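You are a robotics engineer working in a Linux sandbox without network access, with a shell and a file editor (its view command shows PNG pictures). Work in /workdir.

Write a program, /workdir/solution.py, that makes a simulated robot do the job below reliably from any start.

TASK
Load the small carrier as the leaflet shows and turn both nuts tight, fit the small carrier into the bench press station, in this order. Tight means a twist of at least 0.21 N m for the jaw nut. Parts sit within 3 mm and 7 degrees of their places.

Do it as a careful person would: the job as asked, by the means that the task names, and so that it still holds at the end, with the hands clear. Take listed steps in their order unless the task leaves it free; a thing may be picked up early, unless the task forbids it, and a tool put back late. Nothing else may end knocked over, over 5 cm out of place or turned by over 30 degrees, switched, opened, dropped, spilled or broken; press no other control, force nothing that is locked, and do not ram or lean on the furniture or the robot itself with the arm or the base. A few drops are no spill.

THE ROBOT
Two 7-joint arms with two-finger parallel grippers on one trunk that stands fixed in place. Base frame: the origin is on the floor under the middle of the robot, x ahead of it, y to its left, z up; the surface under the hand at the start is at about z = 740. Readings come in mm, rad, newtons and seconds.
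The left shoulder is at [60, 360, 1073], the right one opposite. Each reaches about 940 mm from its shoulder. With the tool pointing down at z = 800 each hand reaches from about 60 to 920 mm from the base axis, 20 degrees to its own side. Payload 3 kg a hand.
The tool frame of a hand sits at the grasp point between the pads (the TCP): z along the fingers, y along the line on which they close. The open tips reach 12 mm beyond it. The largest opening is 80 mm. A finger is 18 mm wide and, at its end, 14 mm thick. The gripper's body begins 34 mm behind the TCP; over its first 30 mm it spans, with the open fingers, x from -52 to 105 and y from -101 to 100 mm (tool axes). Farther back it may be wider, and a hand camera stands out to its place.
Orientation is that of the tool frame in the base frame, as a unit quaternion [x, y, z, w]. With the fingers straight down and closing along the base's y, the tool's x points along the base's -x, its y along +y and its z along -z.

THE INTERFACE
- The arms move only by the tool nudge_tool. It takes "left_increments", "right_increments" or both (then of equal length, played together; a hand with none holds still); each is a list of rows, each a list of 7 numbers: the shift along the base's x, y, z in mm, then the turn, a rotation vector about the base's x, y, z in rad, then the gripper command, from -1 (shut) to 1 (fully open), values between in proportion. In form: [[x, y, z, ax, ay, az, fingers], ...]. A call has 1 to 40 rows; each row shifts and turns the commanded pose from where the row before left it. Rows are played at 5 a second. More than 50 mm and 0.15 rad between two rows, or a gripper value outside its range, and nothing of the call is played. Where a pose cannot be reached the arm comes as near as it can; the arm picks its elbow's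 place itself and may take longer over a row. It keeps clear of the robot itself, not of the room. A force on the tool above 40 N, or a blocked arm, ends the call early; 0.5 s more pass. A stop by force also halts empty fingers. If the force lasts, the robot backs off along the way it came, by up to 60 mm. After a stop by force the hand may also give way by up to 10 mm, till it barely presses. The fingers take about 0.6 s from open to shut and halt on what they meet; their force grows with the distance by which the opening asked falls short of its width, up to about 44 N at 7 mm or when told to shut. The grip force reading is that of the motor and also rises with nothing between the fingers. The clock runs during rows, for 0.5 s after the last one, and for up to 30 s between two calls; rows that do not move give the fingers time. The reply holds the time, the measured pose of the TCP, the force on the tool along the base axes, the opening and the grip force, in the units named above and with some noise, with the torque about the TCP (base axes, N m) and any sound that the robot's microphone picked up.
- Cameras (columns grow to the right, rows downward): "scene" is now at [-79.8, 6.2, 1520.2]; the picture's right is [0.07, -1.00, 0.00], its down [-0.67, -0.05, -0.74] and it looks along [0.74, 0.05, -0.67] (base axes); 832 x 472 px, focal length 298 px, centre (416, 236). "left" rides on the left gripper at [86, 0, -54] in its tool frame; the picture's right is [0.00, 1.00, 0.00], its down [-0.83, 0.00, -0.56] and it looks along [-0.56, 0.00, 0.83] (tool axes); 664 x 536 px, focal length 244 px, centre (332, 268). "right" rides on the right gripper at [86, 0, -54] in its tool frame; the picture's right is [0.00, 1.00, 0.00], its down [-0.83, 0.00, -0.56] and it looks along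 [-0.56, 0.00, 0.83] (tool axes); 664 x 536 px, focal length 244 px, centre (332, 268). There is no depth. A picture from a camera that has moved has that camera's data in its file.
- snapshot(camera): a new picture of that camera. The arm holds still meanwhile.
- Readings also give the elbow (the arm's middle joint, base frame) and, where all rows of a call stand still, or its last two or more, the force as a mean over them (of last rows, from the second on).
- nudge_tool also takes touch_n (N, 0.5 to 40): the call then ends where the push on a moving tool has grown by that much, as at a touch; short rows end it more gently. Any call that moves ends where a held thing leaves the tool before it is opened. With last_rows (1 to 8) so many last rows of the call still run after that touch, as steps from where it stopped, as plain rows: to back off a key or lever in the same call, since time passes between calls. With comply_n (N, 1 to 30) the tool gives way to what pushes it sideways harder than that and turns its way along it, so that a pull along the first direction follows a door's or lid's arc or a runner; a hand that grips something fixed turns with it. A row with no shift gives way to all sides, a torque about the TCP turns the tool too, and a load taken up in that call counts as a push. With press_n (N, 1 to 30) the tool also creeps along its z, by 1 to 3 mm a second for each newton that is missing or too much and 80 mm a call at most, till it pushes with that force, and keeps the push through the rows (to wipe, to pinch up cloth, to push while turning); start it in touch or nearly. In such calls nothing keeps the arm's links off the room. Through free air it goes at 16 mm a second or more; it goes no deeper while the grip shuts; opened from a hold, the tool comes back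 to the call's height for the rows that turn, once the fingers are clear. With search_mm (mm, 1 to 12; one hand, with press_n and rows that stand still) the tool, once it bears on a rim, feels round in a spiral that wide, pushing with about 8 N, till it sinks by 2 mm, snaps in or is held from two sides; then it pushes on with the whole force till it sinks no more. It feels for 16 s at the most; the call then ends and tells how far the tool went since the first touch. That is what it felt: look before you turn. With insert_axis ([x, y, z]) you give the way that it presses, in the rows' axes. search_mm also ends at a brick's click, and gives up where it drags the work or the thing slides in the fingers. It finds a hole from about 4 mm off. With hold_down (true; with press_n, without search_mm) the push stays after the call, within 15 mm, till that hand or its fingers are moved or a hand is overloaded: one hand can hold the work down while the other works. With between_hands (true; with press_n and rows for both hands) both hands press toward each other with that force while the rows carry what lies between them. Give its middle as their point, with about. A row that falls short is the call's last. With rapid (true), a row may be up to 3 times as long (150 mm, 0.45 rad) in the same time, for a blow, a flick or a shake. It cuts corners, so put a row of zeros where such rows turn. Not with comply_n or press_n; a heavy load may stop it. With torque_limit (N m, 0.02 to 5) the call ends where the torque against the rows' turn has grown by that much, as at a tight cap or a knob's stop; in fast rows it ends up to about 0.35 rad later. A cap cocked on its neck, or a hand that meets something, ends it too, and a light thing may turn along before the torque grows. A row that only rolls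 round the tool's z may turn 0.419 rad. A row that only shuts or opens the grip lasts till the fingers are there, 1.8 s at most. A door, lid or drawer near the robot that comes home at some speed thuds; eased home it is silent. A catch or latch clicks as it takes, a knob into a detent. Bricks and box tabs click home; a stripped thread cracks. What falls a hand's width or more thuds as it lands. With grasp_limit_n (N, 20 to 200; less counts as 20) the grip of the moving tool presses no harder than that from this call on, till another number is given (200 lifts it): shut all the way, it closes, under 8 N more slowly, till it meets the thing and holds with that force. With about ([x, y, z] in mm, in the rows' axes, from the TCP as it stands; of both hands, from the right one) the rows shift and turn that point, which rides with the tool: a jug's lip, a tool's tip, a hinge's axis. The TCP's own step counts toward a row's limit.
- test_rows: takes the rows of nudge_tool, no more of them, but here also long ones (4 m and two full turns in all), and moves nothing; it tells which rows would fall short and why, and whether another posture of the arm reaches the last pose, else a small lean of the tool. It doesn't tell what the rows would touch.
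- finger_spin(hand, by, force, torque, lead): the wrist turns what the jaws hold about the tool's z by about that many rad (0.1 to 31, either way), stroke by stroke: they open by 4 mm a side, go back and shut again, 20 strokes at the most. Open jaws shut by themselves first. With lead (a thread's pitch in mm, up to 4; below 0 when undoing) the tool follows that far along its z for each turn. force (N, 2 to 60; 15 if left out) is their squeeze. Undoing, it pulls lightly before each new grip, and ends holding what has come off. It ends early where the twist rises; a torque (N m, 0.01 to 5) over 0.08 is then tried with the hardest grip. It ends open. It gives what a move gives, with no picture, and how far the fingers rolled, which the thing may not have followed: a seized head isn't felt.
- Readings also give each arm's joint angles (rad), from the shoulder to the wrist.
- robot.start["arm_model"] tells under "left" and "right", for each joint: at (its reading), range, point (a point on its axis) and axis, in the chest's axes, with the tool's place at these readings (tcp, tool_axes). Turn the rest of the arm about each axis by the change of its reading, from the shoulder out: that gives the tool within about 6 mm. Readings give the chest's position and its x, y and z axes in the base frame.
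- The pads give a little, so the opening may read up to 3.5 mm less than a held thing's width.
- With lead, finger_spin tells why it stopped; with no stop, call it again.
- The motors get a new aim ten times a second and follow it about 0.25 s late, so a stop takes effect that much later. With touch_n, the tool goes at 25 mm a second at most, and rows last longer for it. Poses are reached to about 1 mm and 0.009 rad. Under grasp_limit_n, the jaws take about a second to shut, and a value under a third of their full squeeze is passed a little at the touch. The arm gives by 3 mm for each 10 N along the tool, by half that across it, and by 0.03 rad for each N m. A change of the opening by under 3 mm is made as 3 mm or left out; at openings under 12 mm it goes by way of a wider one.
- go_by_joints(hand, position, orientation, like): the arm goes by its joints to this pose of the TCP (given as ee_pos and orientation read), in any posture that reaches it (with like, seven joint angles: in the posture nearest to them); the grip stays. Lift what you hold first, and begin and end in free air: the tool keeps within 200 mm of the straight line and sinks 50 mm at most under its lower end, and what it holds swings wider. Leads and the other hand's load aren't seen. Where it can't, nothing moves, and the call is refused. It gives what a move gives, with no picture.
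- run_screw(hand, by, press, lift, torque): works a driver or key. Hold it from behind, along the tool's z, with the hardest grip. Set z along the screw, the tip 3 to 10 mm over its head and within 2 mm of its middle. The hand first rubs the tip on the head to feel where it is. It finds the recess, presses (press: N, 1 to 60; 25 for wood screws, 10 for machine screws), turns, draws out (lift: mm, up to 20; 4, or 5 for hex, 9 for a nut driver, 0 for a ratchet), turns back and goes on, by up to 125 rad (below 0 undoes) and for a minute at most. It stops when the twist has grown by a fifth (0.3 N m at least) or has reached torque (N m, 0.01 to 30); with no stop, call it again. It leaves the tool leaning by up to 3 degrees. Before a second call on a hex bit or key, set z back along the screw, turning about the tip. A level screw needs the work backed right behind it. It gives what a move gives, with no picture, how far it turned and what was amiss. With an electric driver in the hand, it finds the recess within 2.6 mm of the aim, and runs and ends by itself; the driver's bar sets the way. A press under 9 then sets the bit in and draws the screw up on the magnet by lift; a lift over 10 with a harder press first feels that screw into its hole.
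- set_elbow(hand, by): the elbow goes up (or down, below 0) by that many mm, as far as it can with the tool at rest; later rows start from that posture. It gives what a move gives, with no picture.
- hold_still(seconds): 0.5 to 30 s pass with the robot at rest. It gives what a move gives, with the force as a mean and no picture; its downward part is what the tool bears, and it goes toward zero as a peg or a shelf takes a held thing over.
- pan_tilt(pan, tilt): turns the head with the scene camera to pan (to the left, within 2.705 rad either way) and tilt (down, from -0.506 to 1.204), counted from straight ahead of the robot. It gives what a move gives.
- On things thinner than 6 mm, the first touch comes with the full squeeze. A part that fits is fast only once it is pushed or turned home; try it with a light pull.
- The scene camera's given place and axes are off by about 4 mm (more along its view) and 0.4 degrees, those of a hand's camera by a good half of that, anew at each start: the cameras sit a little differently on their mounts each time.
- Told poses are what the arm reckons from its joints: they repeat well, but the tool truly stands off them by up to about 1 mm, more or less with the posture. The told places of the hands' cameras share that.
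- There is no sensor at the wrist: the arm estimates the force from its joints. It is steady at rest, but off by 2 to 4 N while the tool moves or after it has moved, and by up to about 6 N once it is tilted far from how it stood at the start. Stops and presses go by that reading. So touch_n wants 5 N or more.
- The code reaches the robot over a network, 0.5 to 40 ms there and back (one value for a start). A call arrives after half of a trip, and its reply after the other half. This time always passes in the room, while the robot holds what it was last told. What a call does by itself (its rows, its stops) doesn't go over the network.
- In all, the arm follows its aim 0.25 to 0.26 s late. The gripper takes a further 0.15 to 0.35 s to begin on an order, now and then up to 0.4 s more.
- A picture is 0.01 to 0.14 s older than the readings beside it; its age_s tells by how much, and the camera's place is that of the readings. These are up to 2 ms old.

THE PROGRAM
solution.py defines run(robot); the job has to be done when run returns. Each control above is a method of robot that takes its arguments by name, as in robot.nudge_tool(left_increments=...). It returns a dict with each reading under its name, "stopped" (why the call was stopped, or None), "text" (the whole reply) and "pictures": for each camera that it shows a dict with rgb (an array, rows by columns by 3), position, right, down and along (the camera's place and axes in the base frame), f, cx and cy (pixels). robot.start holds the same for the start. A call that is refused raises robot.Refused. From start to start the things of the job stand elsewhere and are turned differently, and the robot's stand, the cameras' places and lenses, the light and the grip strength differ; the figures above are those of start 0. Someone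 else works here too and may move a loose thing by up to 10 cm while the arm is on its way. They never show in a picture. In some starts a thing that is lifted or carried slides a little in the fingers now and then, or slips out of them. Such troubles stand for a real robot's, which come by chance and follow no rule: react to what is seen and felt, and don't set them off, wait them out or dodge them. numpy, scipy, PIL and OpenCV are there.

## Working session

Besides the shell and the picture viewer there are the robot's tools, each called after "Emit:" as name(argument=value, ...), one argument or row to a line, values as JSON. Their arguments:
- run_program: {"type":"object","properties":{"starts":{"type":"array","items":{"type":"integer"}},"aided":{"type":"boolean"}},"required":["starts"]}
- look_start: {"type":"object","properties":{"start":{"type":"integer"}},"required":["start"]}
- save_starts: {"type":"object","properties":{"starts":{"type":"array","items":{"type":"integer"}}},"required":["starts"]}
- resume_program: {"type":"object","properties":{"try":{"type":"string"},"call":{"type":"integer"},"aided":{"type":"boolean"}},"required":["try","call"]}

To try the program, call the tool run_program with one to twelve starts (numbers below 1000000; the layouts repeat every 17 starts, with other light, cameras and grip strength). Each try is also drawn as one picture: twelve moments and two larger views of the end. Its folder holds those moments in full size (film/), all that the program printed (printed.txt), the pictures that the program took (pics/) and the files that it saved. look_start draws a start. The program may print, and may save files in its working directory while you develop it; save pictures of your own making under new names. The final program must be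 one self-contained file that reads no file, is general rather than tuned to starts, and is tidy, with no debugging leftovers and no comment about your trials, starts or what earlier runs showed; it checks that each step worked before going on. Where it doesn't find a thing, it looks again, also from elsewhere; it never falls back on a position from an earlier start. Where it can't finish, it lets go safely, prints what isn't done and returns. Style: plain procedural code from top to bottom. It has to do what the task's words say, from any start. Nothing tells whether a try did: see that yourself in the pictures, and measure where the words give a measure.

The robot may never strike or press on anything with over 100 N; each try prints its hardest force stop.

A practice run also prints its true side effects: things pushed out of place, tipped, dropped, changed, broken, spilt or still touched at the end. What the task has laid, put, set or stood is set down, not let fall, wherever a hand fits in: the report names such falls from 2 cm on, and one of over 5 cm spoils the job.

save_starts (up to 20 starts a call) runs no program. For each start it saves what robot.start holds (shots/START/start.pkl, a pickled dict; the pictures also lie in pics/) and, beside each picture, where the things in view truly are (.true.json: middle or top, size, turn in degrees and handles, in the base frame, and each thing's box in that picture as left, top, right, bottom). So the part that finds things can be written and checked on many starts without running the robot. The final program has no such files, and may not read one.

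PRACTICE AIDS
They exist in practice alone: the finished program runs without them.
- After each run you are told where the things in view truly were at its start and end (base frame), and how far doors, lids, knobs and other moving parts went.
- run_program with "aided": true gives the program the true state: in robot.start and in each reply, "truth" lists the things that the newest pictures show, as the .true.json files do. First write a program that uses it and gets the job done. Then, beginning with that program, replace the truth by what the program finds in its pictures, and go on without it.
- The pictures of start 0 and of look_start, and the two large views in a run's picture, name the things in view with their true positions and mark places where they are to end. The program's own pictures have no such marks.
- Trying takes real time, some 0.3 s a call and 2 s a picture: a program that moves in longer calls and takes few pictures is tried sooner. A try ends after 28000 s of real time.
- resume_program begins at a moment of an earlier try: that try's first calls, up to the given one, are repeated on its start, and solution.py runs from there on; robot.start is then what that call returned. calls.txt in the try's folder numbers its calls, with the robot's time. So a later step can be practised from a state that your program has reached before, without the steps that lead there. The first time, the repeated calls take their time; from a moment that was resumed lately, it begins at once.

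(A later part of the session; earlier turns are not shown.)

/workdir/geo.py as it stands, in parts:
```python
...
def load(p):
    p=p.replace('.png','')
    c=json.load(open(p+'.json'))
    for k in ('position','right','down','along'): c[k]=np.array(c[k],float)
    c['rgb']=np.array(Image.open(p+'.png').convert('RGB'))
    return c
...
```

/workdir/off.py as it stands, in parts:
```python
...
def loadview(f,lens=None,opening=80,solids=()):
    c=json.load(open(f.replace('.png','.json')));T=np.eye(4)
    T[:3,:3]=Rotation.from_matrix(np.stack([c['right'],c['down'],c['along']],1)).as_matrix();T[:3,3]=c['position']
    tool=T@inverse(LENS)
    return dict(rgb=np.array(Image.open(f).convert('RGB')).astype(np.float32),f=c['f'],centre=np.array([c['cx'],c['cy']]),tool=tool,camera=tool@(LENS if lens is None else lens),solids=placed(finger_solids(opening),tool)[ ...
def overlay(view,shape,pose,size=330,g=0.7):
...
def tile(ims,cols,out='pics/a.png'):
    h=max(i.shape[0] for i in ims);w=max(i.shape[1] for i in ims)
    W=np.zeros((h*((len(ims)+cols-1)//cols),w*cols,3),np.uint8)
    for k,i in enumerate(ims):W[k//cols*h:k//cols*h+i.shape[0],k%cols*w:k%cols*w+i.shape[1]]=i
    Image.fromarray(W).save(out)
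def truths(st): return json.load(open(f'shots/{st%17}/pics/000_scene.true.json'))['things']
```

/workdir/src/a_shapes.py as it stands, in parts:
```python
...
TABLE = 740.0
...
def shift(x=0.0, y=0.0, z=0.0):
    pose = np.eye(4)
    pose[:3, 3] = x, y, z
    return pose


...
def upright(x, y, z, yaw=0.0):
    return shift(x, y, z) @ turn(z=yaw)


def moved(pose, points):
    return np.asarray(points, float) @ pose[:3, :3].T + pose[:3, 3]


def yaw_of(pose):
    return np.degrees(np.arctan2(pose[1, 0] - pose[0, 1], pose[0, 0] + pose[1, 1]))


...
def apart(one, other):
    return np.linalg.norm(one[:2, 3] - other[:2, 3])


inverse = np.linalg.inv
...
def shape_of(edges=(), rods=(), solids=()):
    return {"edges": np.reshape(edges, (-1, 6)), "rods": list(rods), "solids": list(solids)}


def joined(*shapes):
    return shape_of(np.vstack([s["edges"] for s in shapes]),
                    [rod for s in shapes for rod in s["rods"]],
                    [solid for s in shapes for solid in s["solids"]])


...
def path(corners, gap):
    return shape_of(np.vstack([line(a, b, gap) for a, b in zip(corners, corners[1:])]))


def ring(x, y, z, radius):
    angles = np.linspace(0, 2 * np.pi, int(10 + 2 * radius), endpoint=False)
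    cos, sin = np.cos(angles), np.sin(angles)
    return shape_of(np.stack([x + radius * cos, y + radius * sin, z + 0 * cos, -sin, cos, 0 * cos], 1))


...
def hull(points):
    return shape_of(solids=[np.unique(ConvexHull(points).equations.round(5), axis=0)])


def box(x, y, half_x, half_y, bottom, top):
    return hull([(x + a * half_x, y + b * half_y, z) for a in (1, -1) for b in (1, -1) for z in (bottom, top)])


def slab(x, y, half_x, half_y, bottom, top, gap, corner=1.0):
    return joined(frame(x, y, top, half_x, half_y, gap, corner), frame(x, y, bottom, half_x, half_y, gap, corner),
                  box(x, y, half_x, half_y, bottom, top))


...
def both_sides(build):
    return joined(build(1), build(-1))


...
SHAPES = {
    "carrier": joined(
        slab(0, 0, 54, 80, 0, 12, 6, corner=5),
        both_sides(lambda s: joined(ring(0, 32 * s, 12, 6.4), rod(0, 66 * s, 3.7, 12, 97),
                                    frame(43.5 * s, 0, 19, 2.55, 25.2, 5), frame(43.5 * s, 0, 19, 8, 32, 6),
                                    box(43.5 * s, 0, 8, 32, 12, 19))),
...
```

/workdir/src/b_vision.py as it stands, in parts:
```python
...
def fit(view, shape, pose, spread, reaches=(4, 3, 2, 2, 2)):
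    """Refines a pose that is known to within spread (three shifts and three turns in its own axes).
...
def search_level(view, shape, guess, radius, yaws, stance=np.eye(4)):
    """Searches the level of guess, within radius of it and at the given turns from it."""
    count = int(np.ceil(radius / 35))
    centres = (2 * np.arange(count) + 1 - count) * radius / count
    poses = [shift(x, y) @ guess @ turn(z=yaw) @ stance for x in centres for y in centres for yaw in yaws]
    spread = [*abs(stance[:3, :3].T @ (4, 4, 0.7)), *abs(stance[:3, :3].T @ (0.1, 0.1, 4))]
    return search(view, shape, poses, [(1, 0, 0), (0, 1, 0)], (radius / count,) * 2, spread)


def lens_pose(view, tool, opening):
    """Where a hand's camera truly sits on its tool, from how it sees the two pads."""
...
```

View /workdir/pics/a.png

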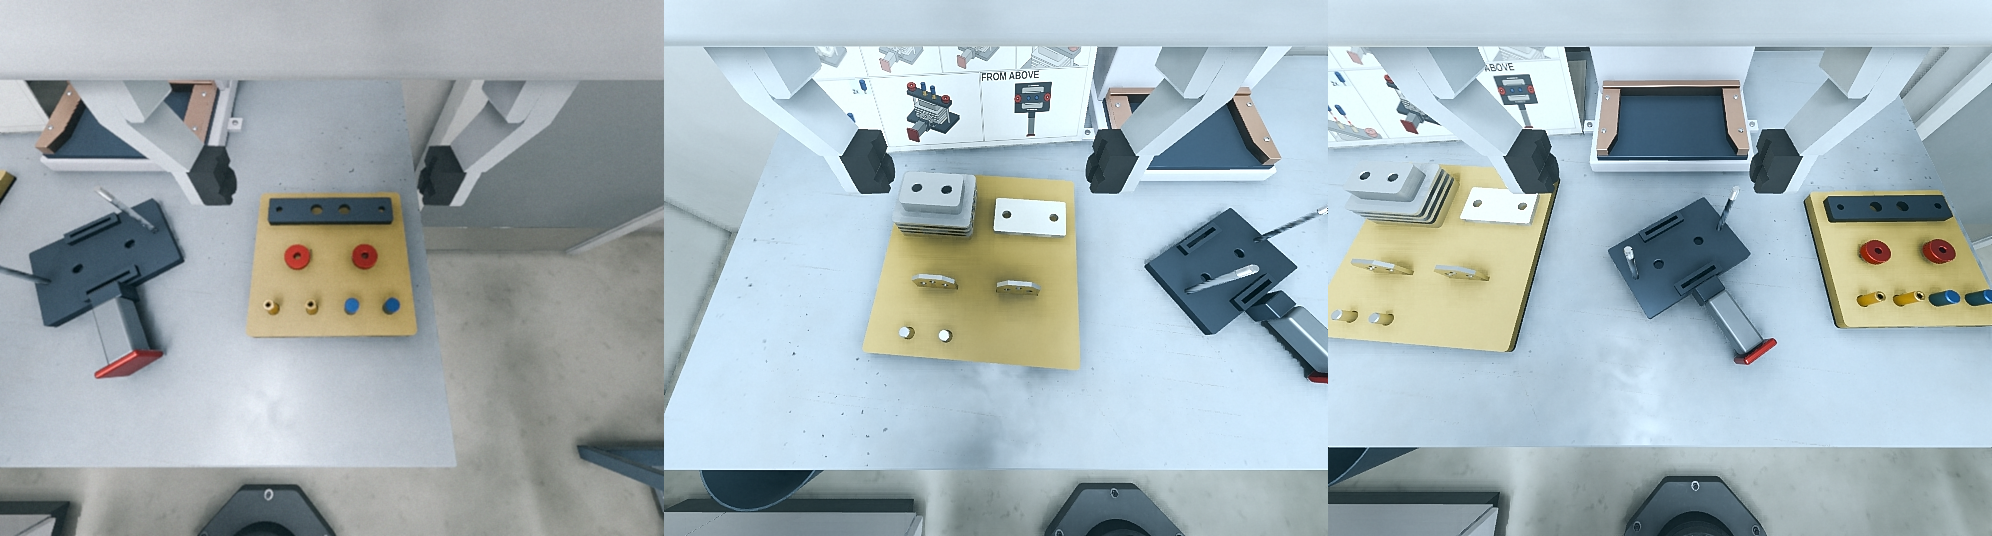

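```bash
cd /workdir && cat > t1.py <<'EOF'
from off import *
import sys
L={}
ims=[]
def T(st,name): return [t for t in truths(st) if t['name']==name]
for st in (0,1,3,4,5,6,7,9,10,11,12):
    d=f'runs/006_start{st}/pics/'
    for h,f in (('right','002_right'),('left','004_left')):
        v=loadview(d+f+'.png');L[st,h]=lens_pose(v,v['tool'],80)[0]
    out=f'{st}'
    for name,f,h,g,rad in (('jaw board','002_right','right',(730,-160),105),('head board','004_left','left',(730,370),105),('carrier','007_left','left',(740,80),105),('press','007_left','left',(960,90),70)):
        v=loadview(d+f+'.png',L[st,h]);t0=time.time()
        R=search_level(v,SHAPES[name],upright(*g,TABLE),rad,range(-44,45,4) if name!='press' else range(-12,13,3))
        p,s=R[0];ims.append(overlay(v,SHAPES[name],p,250))
        if name=='jaw board': t=T(st,name)[0];e=(*(p[:2,3]-t['centre'][:2]),yaw_of(p)-t['yaw']-90)
        elif name=='carrier': t=T(st,'small carrier')[0];e=(*(moved(p,(-49.5,0,0))[:2]-t['centre'][:2]),yaw_of(p)-t['yaw']-90)
        elif name=='press': e=(*(p[:2,3]-(960,90)),yaw_of(p))
        else: t=T(st,'finned head')[0];e=(*(moved(p,(60,62,0))[:2]-t['centre'][:2]),yaw_of(p)-t['yaw']-90)
        oth=[q[1] for q in R if apart(q[0],p)>5]
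        out+=f' | {name[:5]} {np.array(e).round(1)} z{p[2,3]-740:.1f} s{s:.2f}/{(oth+[0])[0]:.2f} {time.time()-t0:.1f}s'
    print(out)
pickle.dump(L,open('lens.pkl','wb'))
tile(ims[:24],8)
EOF
python t1.py
```

```text
0 | jaw b [-2.8  0.3 -0.2] z-0.3 s0.95/0.60 0.5s | head  [-0.9 -0.   0.6] z0.1 s0.94/0.58 0.5s | carri [-0.7  0.1  0.4] z-0.2 s0.94/0.35 0.7s | press [-0.2  0.8  0. ] z-0.9 s1.00/0.47 0.2s
1 | jaw b [-0.9  0.9 -0.3] z-0.3 s1.00/0.79 0.5s | head  [0.4 0.  0.4] z1.2 s0.94/0.56 0.5s | carri [-0.3 -0.1 -0. ] z-0.0 s0.90/0.26 0.8s | press [0.6 0.9 0. ] z-0.1 s0.97/0.42 0.2s
3 | jaw b [-1.   0.8 -0.2] z-0.5 s1.00/0.50 0.5s | head  [ 0.2 -0.5  0.1] z-0.2 s0.90/0.56 0.5s | carri [ 0.3 -0.  -0.2] z-0.8 s0.90/0.33 0.7s | press [ 0.9 -1.5 -0.3] z-1.2 s0.98/0.46 0.2s
4 | jaw b [-1.1 -0.5 -0.1] z0.2 s1.00/0.53 0.5s | head  [ 0.6  0.6 -0.1] z0.3 s1.00/0.57 0.5s | carri [1.2 0.7 0.3] z-0.3 s0.89/0.26 0.7s | press [ 1.9  1.1 -0. ] z-0.2 s0.95/0.39 0.2s
5 | jaw b [-1.2 -2.4 -0.3] z-1.1 s0.99/0.61 0.5s | head  [ 0.4 -3.6 -0. ] z-0.1 s0.90/0.53 0.5s | carri [-0.1 -2.7 -0. ] z0.0 s0.92/0.32 0.7s | press [ 0.2 -2.6  0.2] z-0.5 s0.98/0.49 0.2s
6 | jaw b [ 0.9 -1.7 -0.7] z-0.7 s0.99/0.62 0.5s | head  [ 0.5  0.4 -0.1] z0.4 s0.91/0.54 0.5s | carri [ 0.6 -0.5 -0.1] z-0.4 s0.86/0.28 0.7s | press [ 1.5 -0.1  0. ] z-0.2 s0.96/0.42 0.2sTraceback (most recent call last):
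  File "/workdir/t1.py", line 15, in <module>
    if name=='jaw board': t=T(st,name)[0];e=(*(p[:2,3]-t['centre'][:2]),yaw_of(p)-t['yaw']-90)
                            ~~~~~~~~~~^^^
IndexError: list index out of range
```

View /workdir/pics/a.png

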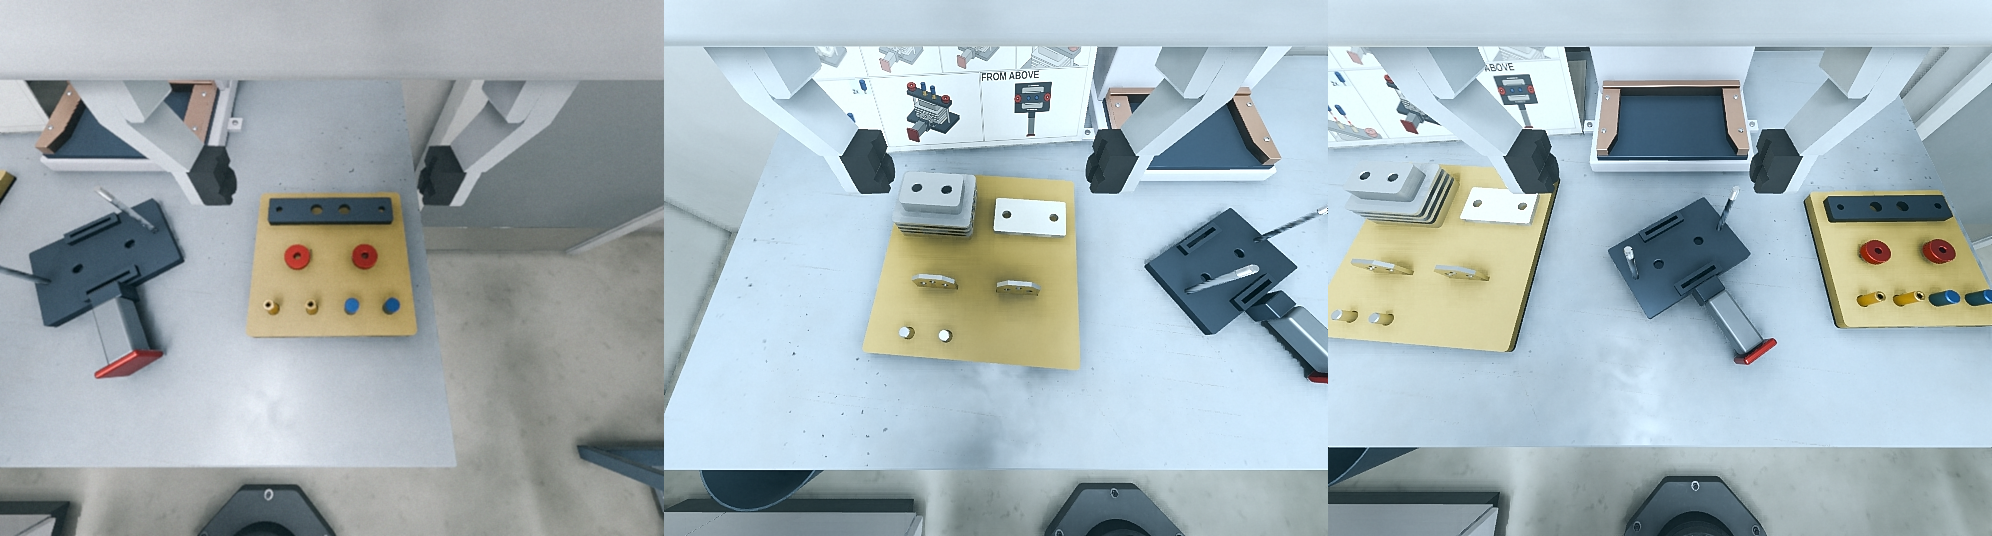

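```bash
cd /workdir && python - <<'EOF'
import re
s=open('off.py').read()
s=s[:s.index('def truths')]+'''def truths(st):
    out=[]
    for f in glob.glob(f'shots/{st%17}/pics/*.true.json'):
        for t in json.load(open(f))['things']:
            if not any(o['name']==t['name'] and o.get('centre')==t.get('centre') for o in out): out.append(t)
    return out
'''
open('off.py','w').write(s)
s=open('t1.py').read()
s=s.replace("t=T(st,name)[0];e=(*(p[:2,3]-t['centre'][:2]),yaw_of(p)-t['yaw']-90)","t=T(st,'clamp jaw')[0];e=(*(moved(p,(62,0,0))[:2]-t['centre'][:2]),yaw_of(p)-t['yaw']-90)")
open('t1.py','w').write(s)
EOF
python t1.py
```

```text
0 | jaw b [-2.8  1.1 -0.2] z-0.3 s0.95/0.60 0.5s | head  [-0.9 -0.   0.6] z0.1 s0.94/0.58 0.5s | carri [-0.7  0.1  0.4] z-0.2 s0.94/0.35 0.7s | press [-0.2  0.8  0. ] z-0.9 s1.00/0.47 0.2s
1 | jaw b [-0.7  0.5 -0.3] z-0.3 s1.00/0.79 0.5s | head  [0.4 0.  0.4] z1.2 s0.94/0.56 0.5s | carri [-0.3 -0.1 -0. ] z-0.0 s0.90/0.26 0.7s | press [0.6 0.9 0. ] z-0.1 s0.97/0.42 0.2s
3 | jaw b [-1.7  1.  -0.2] z-0.5 s1.00/0.50 0.5s | head  [ 0.2 -0.5  0.1] z-0.2 s0.90/0.56 0.5s | carri [ 0.3 -0.  -0.2] z-0.8 s0.90/0.33 0.7s | press [ 0.9 -1.5 -0.3] z-1.2 s0.98/0.46 0.2s
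4 | jaw b [-1.2  0.3 -0.1] z0.2 s1.00/0.53 0.5s | head  [ 0.6  0.6 -0.1] z0.3 s1.00/0.57 0.5s | carri [1.2 0.7 0.3] z-0.3 s0.89/0.26 0.7s | press [ 1.9  1.1 -0. ] z-0.2 s0.95/0.39 0.2s
5 | jaw b [-1.  -2.5 -0.3] z-1.1 s0.99/0.61 0.5s | head  [ 0.4 -3.6 -0. ] z-0.1 s0.90/0.53 0.5s | carri [-0.1 -2.7 -0. ] z0.0 s0.92/0.32 0.7s | press [ 0.2 -2.6  0.2] z-0.5 s0.98/0.49 0.2s
6 | jaw b [ 0.9 -1.5 -0.7] z-0.7 s0.99/0.62 0.5s | head  [ 0.5  0.4 -0.1] z0.4 s0.91/0.54 0.5s | carri [ 0.6 -0.5 -0.1] z-0.4 s0.86/0.28 0.7s | press [ 1.5 -0.1  0. ] z-0.2 s0.96/0.42 0.2s
7 | jaw b [-0.6 -2.7 -0.5] z-0.6 s0.99/0.61 0.5s | head  [ 0.6 -1.3  0.1] z0.2 s0.94/0.45 0.5s | carri [ 1.  -1.2  0.1] z0.5 s0.95/0.40 0.7s | press [ 0.9 -1.5 -0. ] z0.6 s0.99/0.47 0.2s
9 | jaw b [-1.5  1.1 -0.3] z0.3 s0.99/0.58 0.5s | head  [-0.9 -0.2  0.1] z0.3 s0.96/0.48 0.5s | carri [0.1 0.2 0.3] z-0.9 s0.87/0.30 0.7s | press [0.9 0.3 0.2] z-1.0 s0.93/0.49 0.2s
10 | jaw b [-1.  -1.4 -0.1] z0.2 s1.00/0.48 0.5s | head  [-0.8 -1.7 -0.7] z0.1 s0.97/0.55 0.5s | carri [-1.2 -0.9 -0. ] z-1.2 s0.83/0.33 0.7s | press [-0.6 -1.7 -0.4] z-1.6 s0.93/0.39 0.2s
11 | jaw b [ 0.8 -0.8 -0.2] z1.3 s1.00/0.60 0.5s | head  [-1.2 -0.1 -0.2] z0.2 s0.98/0.57 0.5s | carri [-0.8 -0.2  0.2] z-0.5 s0.84/0.31 0.7s | press [0.5 0.1 0. ] z-1.6 s0.96/0.46 0.2s
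12 | jaw b [-0.2  0.5  0. ] z-0.1 s1.00/0.48 0.5s | head  [ 0.2 -0.4 -0.5] z0.8 s0.95/0.57 0.5s | carri [ 1.1 -1.   0.1] z-0.4 s0.87/0.27 0.8s | press [ 2.  -0.9 -0. ] z-0.3 s0.93/0.40 0.2s
```

View /workdir/pics/a.png

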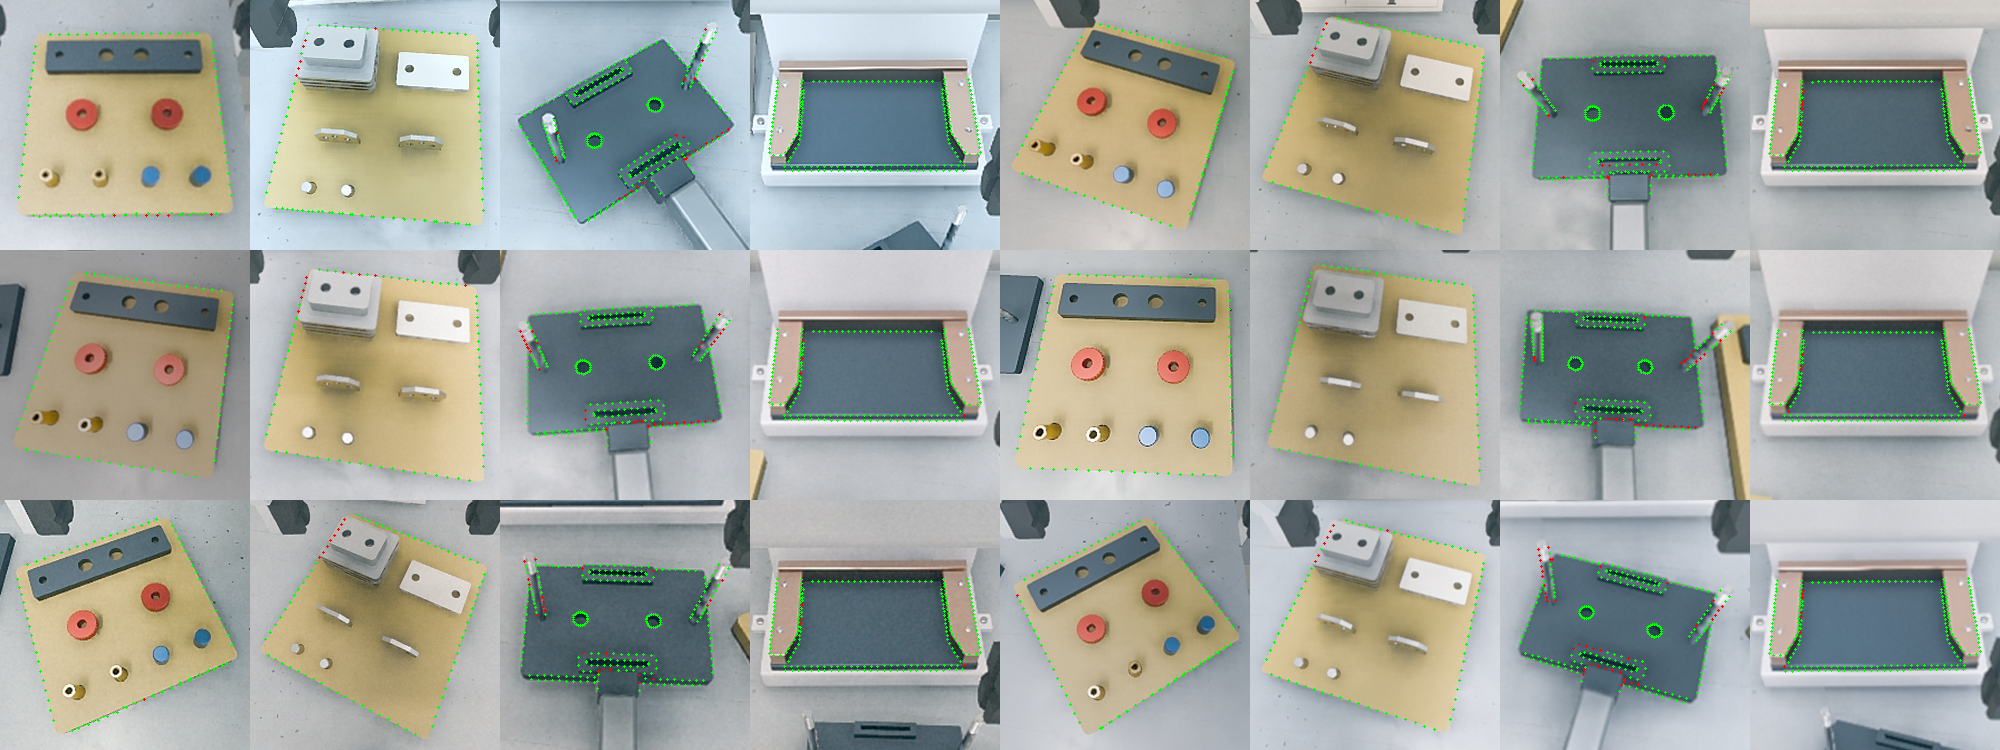

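```bash
cd /workdir && cat runs/006_start0/solution.py | tail -32; cat > t2.py <<'EOF'
from off import *
L=pickle.load(open('lens.pkl','rb'))
NAMES={'carrier dowel':'dowel','side plate':'side plate','nylon pad':'pad','finned head':'head','clamp jaw':'jaw','short guide':'guide','guide drift':'drift','jaw nut':'nut'}
ims=[];stat={}
for st in (0,1,3,4,5,6,7,9,10,11,12):
    d=f'runs/006_start{st}/pics/'
    V={'right':loadview(d+'002_right.png',L[st,'right']),'left':loadview(d+'004_left.png',L[st,'left'])}
    TT=truths(st)
    for t in TT:
        if t['name'] not in NAMES: continue
        n=NAMES[t['name']];v=V['left' if t['centre'][1]>0 else 'right']
        g=upright(*t['centre'][:2],t['foot_top_z'][0],t['yaw']+90);t0=time.time()
        yaws=[0] if n in('dowel','guide','drift','nut') else range(-40,41,8)
        R=search_level(v,SHAPES[n],shift(9,-12)@g,105,yaws)
        same=[o['centre'][:2] for o in TT if o['name']==t['name']]
        good=[r for r in R if apart(r[0],g)<6];bad=[r for r in R if min(np.linalg.norm(r[0][:2,3]-c) for c in same)>6]
        stat.setdefault(n,[]).append((good[0][1] if good else 0,bad[0][1] if bad else 0,time.time()-t0))
        if st in (3,4) and good: ims.append(overlay(v,SHAPES[n],good[0][0],200))
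for n,s in stat.items(): s=np.array(s);print(n,'good',np.sort(s[:,0]),'\n    bad',np.sort(s[:,1]),s[:,2].mean().round(2))
tile(ims,9)
EOF
python t2.py
```

```text
    return snap(h)
def truth(name):
    return [t for t in S.r.get('truth',[]) if t['name']==name]
def run(robot):
    init(robot); S.q=True
    T={}
    def note(tag):
        for t in S.r['truth']:
            if 'centre' not in t: continue
            L=T.setdefault(t['name'],[])
            c=np.array(t['centre'])
            if not any(np.linalg.norm(c-np.array(u['centre']))<2 for u in L):
                if tag: print('NEW after',tag,t['name'],c,t['yaw'],t['tilt'],'had',[(u['centre'],u['yaw']) for u in L])
                L.append(t)
    note('')
    go('right',[690,-200,960],Ry(14)@DOWN); snap('right'); note('')
    go('left',[700,380,980],Ry(14)@DOWN); snap('left'); note('')
    go('left',[680,110,980],Ry(14)@DOWN); snap('left'); note('')
    snap('scene'); note('')
    todo=[(n,t) for n in ('small carrier','carrier dowel','nylon pad','side plate','finned head','clamp jaw','jaw nut','short guide','guide drift') for t in list(T.get(n,[]))]
    for n,t in todo:
        h='right' if n in('clamp jaw','jaw nut','short guide','guide drift') else 'left'
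        c=np.array(t['handles'][0] if n=='small carrier' else t['centre'])
        yaw=t['yaw']+90
        if n in('nylon pad','side plate','finned head'): yaw-=90
        if n=='clamp jaw': yaw+=90 if yaw<0 else -90
        if n=='clamp jaw': go('left',[600,400,950],DOWN)
        R=Rz(yaw)@DOWN
        go(h,[c[0],c[1],900],R)
        go(h,[c[0],c[1],t['foot_top_z'][1]+22 if n not in ('small carrier',) else 805],R)
        snap(h); note(n)
        go(h,[c[0],c[1],900],R)
dowel good [0.   0.   0.   0.   0.   0.   0.   0.   0.78 0.84 0.85 0.88 0.9  0.9  0.9  0.91 0.92 0.97 0.98 1.   1.  ] 
    bad [0.33 0.38 0.38 0.39 0.4  0.45 0.45 0.45 0.46 0.47 0.49 0.49 0.5  0.51 0.53 0.53 0.54 0.55 0.56 0.58 0.82] 0.1
side plate good [0.61 0.62 0.62 0.62 0.63 0.65 0.69 0.69 0.71 0.72 0.72 0.73 0.74 0.76 0.78 0.8  0.8  0.81 0.82 0.82 0.84 0.86] 
    bad [0.26 0.35 0.36 0.37 0.38 0.38 0.4  0.4  0.41 0.42 0.43 0.43 0.45 0.46 0.48 0.51 0.52 0.52 0.53 0.54 0.55 0.61] 0.22
pad good [0.8  0.82 0.84 0.84 0.88 0.96 0.96 0.97 0.98 1.   1.  ] 
    bad [0.39 0.39 0.4  0.4  0.43 0.44 0.44 0.45 0.5  0.5  0.53] 0.2
head good [0.72 0.74 0.77 0.83 0.83 0.84 0.85 0.87 0.9  0.92 0.93] 
    bad [0.27 0.3  0.31 0.32 0.35 0.35 0.37 0.38 0.39 0.41 0.41] 0.22
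jaw good [0.9  0.94 0.95 0.96 0.96 0.96 0.96 0.97 0.97 0.97 0.98] 
    bad [0.4  0.5  0.51 0.51 0.52 0.52 0.52 0.53 0.53 0.54 0.57] 0.34
guide good [0.   0.   0.   0.   0.   0.   0.   0.   0.   0.42 0.51 0.58 0.65 0.7  0.72 0.77 0.77 0.82 0.83 0.85 0.9  0.92] 
    bad [0.31 0.35 0.35 0.37 0.38 0.38 0.38 0.39 0.39 0.41 0.42 0.43 0.43 0.46 0.47 0.49 0.49 0.57 0.6  0.61 0.61 0.63] 0.05
drift good [0.   0.   0.   0.   0.67 0.74 0.83 0.87 0.87 0.9  0.93 0.95 0.96 0.98 0.98 0.99 0.99 0.99 0.99 0.99 0.99 1.  ] 
    bad [0.41 0.44 0.44 0.45 0.46 0.48 0.5  0.53 0.53 0.54 0.55 0.55 0.56 0.57 0.58 0.58 0.6  0.62 0.67 0.68 0.78 0.84] 0.04
nut good [0.82 0.88 0.9  0.91 0.94 0.94 0.94 0.95 0.96 0.96 0.96 0.97 0.97 0.98 0.98 0.98 0.98 0.98 0.98 0.99 1.   1.  ] 
    bad [0.29 0.3  0.32 0.33 0.34 0.36 0.36 0.37 0.38 0.38 0.38 0.38 0.39 0.39 0.39 0.39 0.4  0.4  0.4  0.4  0.41 0.82] 0.05
```

View /workdir/pics/a.png

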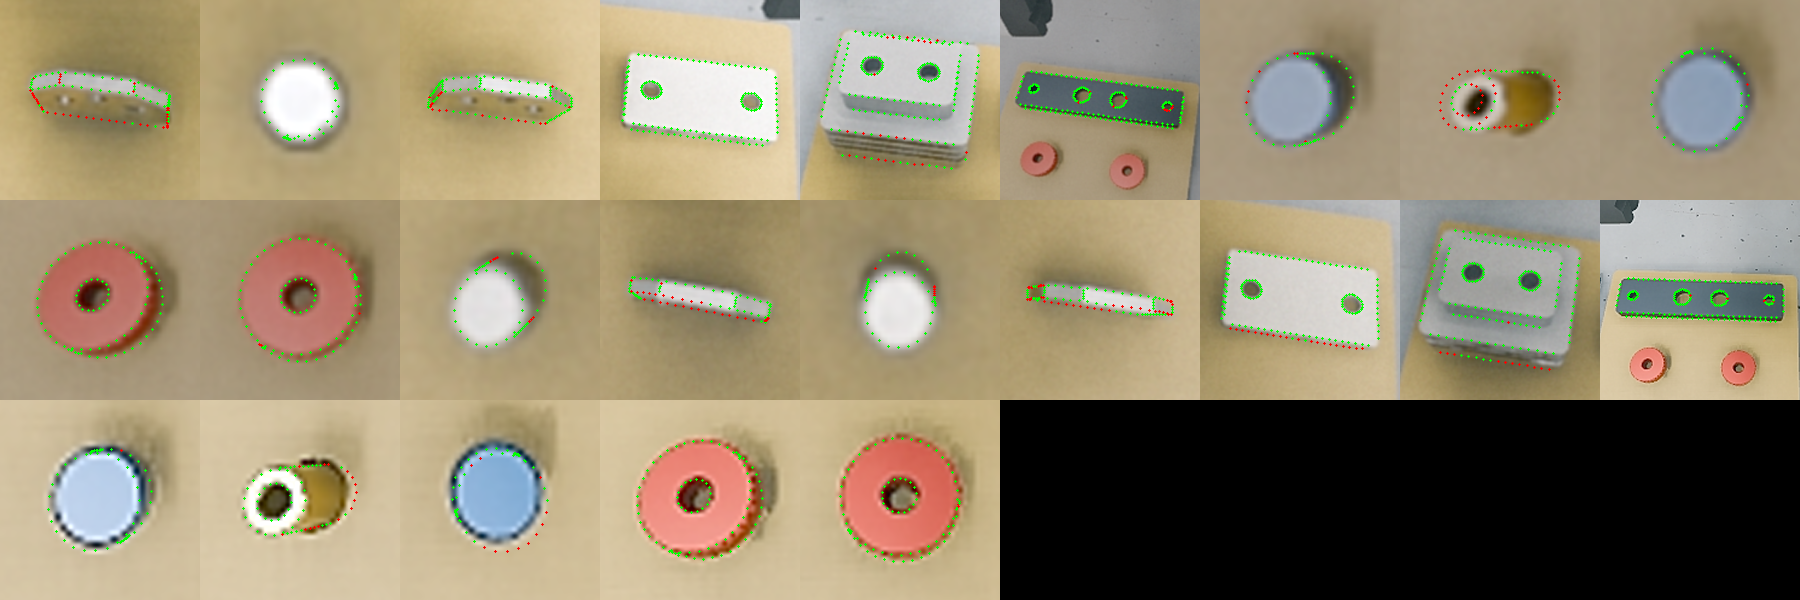

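```bash
cd /workdir && sed -i 's|count = int(np.ceil(radius / 35))|count = int(np.ceil(radius / 20))|' src/b_vision.py && cat > t3.py <<'EOF'
from off import *
L=pickle.load(open('lens.pkl','rb'))
NAMES={'carrier dowel':'dowel','side plate':'side plate','nylon pad':'pad','finned head':'head','clamp jaw':'jaw','short guide':'guide','guide drift':'drift','jaw nut':'nut'}
ims=[];stat={}
for st in (0,1,3,4,5,6,7,9,10,11,12):
    d=f'runs/006_start{st}/pics/'
    TT=[t for t in truths(st) if t['name'] in NAMES]
    for f in sorted(glob.glob(d+'*t.png')):
        if int(f.split('/')[-1][:3])<14: continue
        h='left' if 'left' in f else 'right'
        v=loadview(f,L[st,h]);tool=v['tool']
        t=min(TT,key=lambda t:np.linalg.norm(t['centre'][:2]-tool[:2,3]))
        if np.linalg.norm(t['centre'][:2]-tool[:2,3])>15: print('far',f);continue
        n=NAMES[t['name']]
        v['solids']+=box(*t['centre'][:2],100,100,740,754 if h=='left' else 758)['solids']
        g=upright(*t['centre'][:2],t['foot_top_z'][0],t['yaw']+90);t0=time.time()
        yaws=[0] if n in('dowel','guide','drift','nut') else range(-9,10,3)
        R=search_level(v,SHAPES[n],shift(4,-5)@g,15,yaws)
        p,s=R[0]
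        stat.setdefault(n,[]).append((s,*(p[:3,3]-g[:3,3]),yaw_of(p)-yaw_of(g),time.time()-t0,*(inverse(tool)@p)[:2,3]))
        if st in (3,4) : ims.append(overlay(v,SHAPES[n],p,260))
for n,s in stat.items(): s=np.array(s);print(n,'share',np.sort(s[:,0])[[0,1,2,len(s)//2,-1]],'mean',s[:,1:].mean(0),'sd',s[:,1:5].std(0),'max',abs(s[:,1:5]).max(0))
tile(ims,7)
EOF
python t3.py
```

```text
far runs/006_start6/pics/021_left.png
dowel share [0.59 0.62 0.63 0.76 0.92] mean [-0.86 -0.11  0.23 -0.    0.13  0.49 -0.07] sd [0.81 0.69 0.15 0.  ] max [2.43 1.86 0.52 0.  ]
pad share [0.91 0.91 0.96 0.97 1.  ] mean [ 0.05  0.18  0.43 -0.02  0.15  0.73  0.34] sd [0.41 0.63 0.53 0.36] max [0.69 1.3  0.95 0.63]
side plate share [0.79 0.79 0.81 0.87 0.96] mean [ 0.12  0.36  0.57 -0.29  0.14  0.78  0.42] sd [0.53 0.55 0.26 0.61] max [1.27 1.34 1.01 1.09]
head share [0.57 0.64 0.69 0.73 0.8 ] mean [ 0.    0.34 -0.13 -0.04  0.15  0.67  0.53] sd [0.44 0.73 0.35 0.35] max [0.78 1.31 0.97 0.64]
jaw share [0.92 0.97 0.98 0.98 1.  ] mean [-0.33  0.03 -0.41 -0.28  0.15 -0.31  0.44] sd [0.96 0.95 0.4  0.21] max [1.95 1.84 0.95 0.73]
nut share [0.7  0.74 0.76 0.79 0.83] mean [-1.29 -0.15  0.1   0.    0.13  1.02  0.04] sd [1.4  1.11 0.58 0.  ] max [3.63 2.12 1.17 0.  ]
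guide share [0.69 0.71 0.75 0.79 0.84] mean [-0.77 -0.07 -0.16 -0.    0.13  0.51  0.2 ] sd [1.05 1.08 0.15 0.  ] max [2.74 2.06 0.43 0.  ]
drift share [0.67 0.69 0.71 0.86 0.96] mean [-1.26 -0.14 -0.27 -0.    0.13  1.03  0.26] sd [0.95 1.06 0.09 0.  ] max [3.25 1.99 0.46 0.  ]
```

View /workdir/pics/a.png

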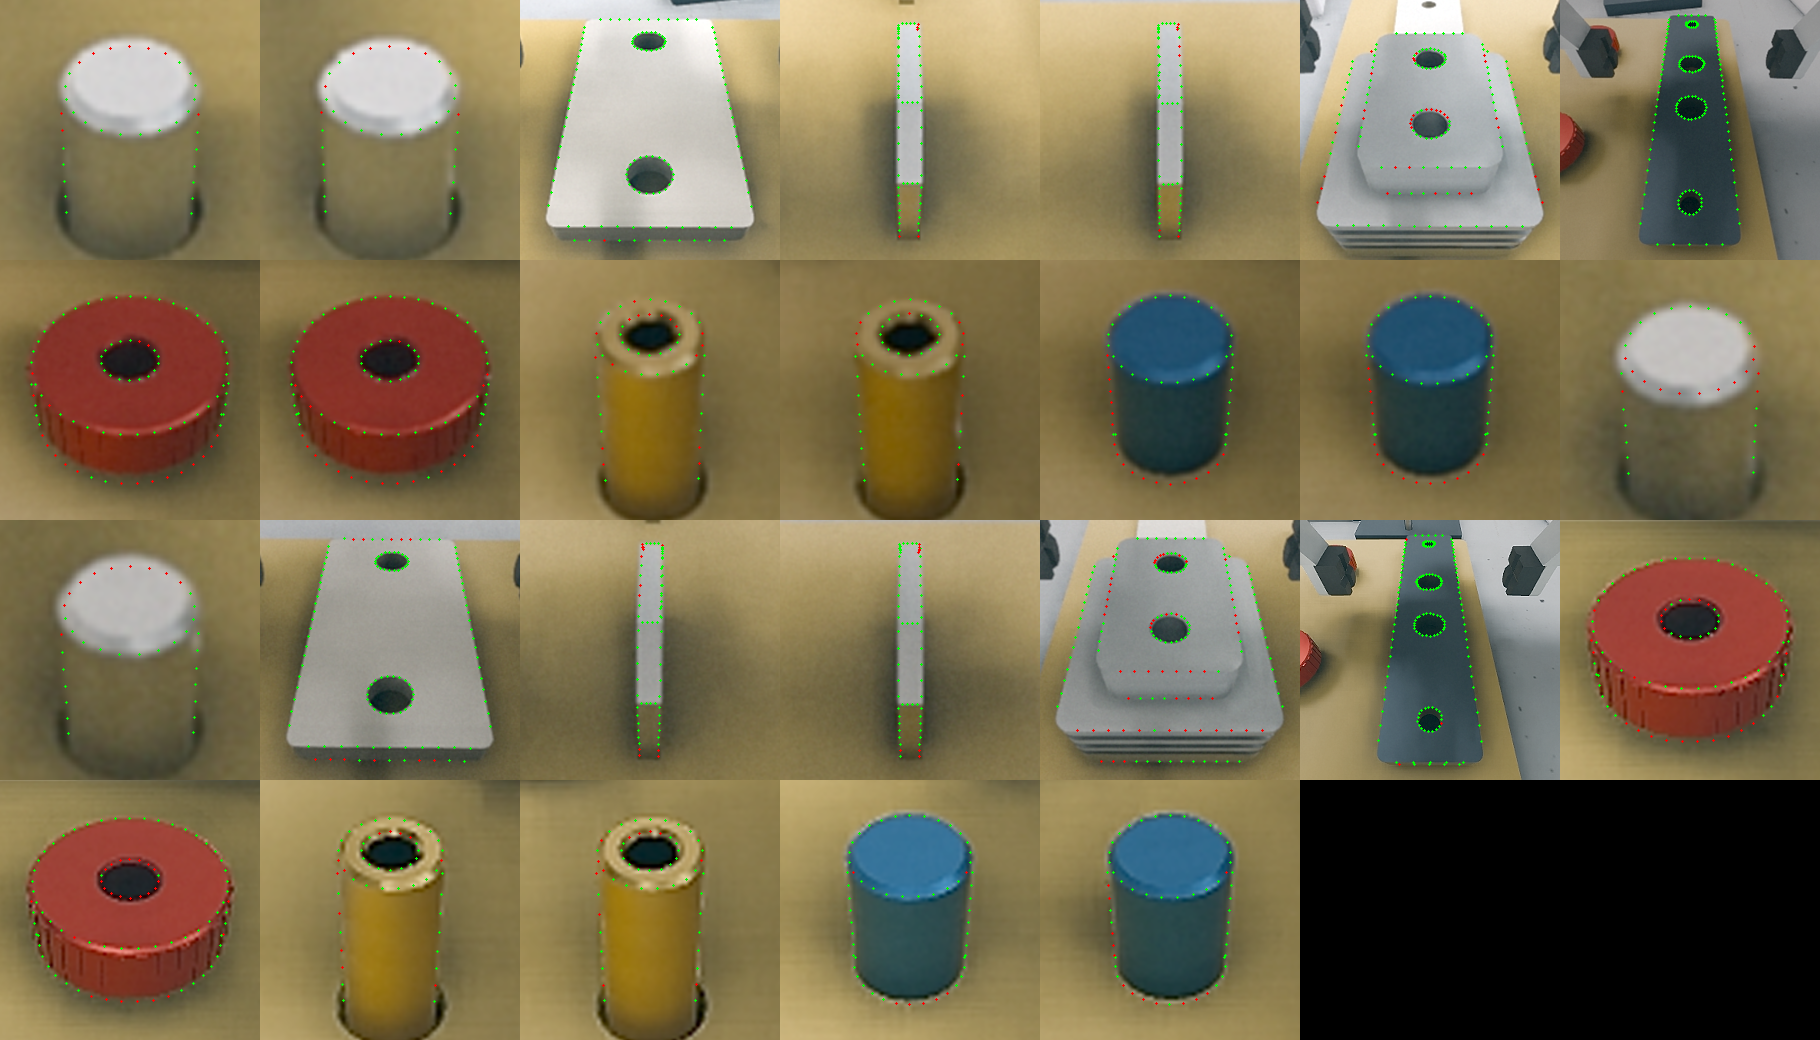

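```bash
cd /workdir && cat > t4.py <<'EOF'
from off import *
L=pickle.load(open('lens.pkl','rb'))
NAMES={'carrier dowel':'dowel','side plate':'side plate','nylon pad':'pad','finned head':'head','clamp jaw':'jaw','short guide':'guide','guide drift':'drift','jaw nut':'nut'}
D={}
for st in (0,1,3,4,5,6,7,9,10,11,12):
    d=f'runs/006_start{st}/pics/'
    TT=[t for t in truths(st) if t['name'] in NAMES]
    for f in sorted(glob.glob(d+'*t.png')):
        if int(f.split('/')[-1][:3])<14: continue
        h='left' if 'left' in f else 'right'
        v=loadview(f,L[st,h]);tool=v['tool']
        t=min(TT,key=lambda t:np.linalg.norm(t['centre'][:2]-tool[:2,3]))
        if np.linalg.norm(t['centre'][:2]-tool[:2,3])>15: continue
        n=NAMES[t['name']]
        v['solids']+=box(*t['centre'][:2],100,100,740,754 if h=='left' else 758)['solids']
        g=upright(*t['centre'][:2],t['foot_top_z'][0],t['yaw']+90)
        p,s=search_level(v,SHAPES[n],g,8,[0])[0];p[2,3]=g[2,3];v.pop('maps')
        D.setdefault(n,[]).append((v,p,g))
def bar(r,bottom,top,c):
    rings=[ring(0,0,z,q) for z,q in ((bottom,r-c),(bottom+c,r),(top-c,r),(top,r-c))]
    return joined(shape_of(rods=[(0,0,r,bottom+c,top-c)]),*rings[1:],hull(np.vstack([x['edges'][:,:3] for x in rings])))
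B={'dowel':(lambda r,t,c:bar(r,0,t,c),[6,26,1]),
 'guide':(lambda r,t,c,h:joined(bar(r,0,t,c),ring(0,0,t,h)),[6,40,.6,3.2]),
 'drift':(lambda r,b,t,c:bar(r,b,t,c),[8,13,33,.7]),
 'nut':(lambda r,b,t,c,h:joined(bar(r,b,t,c),ring(0,0,t,h)),[15,4,15,.7,4.3]),
 'head':(lambda a,b,z,c,d,h,hy,z0:joined(slab(0,0,a,b,z0,z,5,corner=6),slab(0,0,c,d,z,54,4,corner=6),both_sides(lambda s:ring(0,hy*s,54,h))),[39,48,37,23,36,6.6,18,0]),
 'side plate':(lambda t,a,b,c,hh:(lambda O:joined(both_sides(lambda s: joined(path([(t * s, y, z) for y, z in O], 3),path([(-2, a * s, b), (2, a * s, b)], 1),path([(-2, c * s, hh), (2, c * s, hh)], 1))),hull([(x, y, z) for x in (t, -t) for y, z in O])))([(-a, 0), (a, 0), (a, b), (c, hh), (-c, hh), (-a, b), (-a, 0)]),[2.4,25,34,13,46])}
for n,(b,x) in B.items():
    def ev(x,full=False):
        S=b(*x);R=[fit(v,S,p,(4,4,.3,.1,.1,4),(3,2,2)) for v,p,g in D[n]]
        if full: return R
        return np.mean([r[1] for r in R])
    x=np.array(x,float);best=ev(x);b0=best
    for step in (0.8,0.4,0.2):
      for it in range(2):
        for i in range(len(x)):
            for s in (1,-1):
                while True:
                    y=x.copy();y[i]+=s*step
                    try:e=ev(y)
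                    except Exception: break
                    if e>best+0.002:best=e;x=y
                    else:break
    R=ev(x,True);E=np.array([(inverse(d[0]['tool'])@r[0])[:3,3]-(inverse(d[0]['tool'])@d[2])[:3,3] for r,d in zip(R,D[n])])
    print(n,x,round(b0,3),round(best,3),'min',min(r[1] for r in R).round(2),'err tool',E.mean(0),E.std(0),flush=True)
EOF
python t4.py
```

```text
dowel [ 6.  26.8  1. ] 0.887 0.904 min 0.82 err tool [ 0.63 -0.16 -0.  ] [0.74 0.6  0.07]
guide [ 5.8 40.4  0.6  3.4] 0.796 0.828 min 0.7 err tool [ 1.19 -0.12 -0.04] [1.01 0.95 0.05]
drift [ 7.6 13.  33.   0.7] 0.873 0.926 min 0.87 err tool [ 1.53 -0.15 -0.29] [0.9  0.88 0.11]
nut [14.6  6.4 15.  -0.1  4.3] 0.702 0.88 min 0.65 err tool [ 1.8  -0.14 -0.32] [1.09 0.93 0.39]
head [38.8 48.4 36.8 23.  36.   6.8 18.   1.6] 0.74 0.807 min 0.67 err tool [ 0.15  0.04 -0.12] [0.61 0.52 0.44]
side plate [ 2.8 24.8 33.6 13.  46. ] 0.862 0.942 min 0.88 err tool [-0.18  0.13  0.02] [0.56 0.54 0.06]
```

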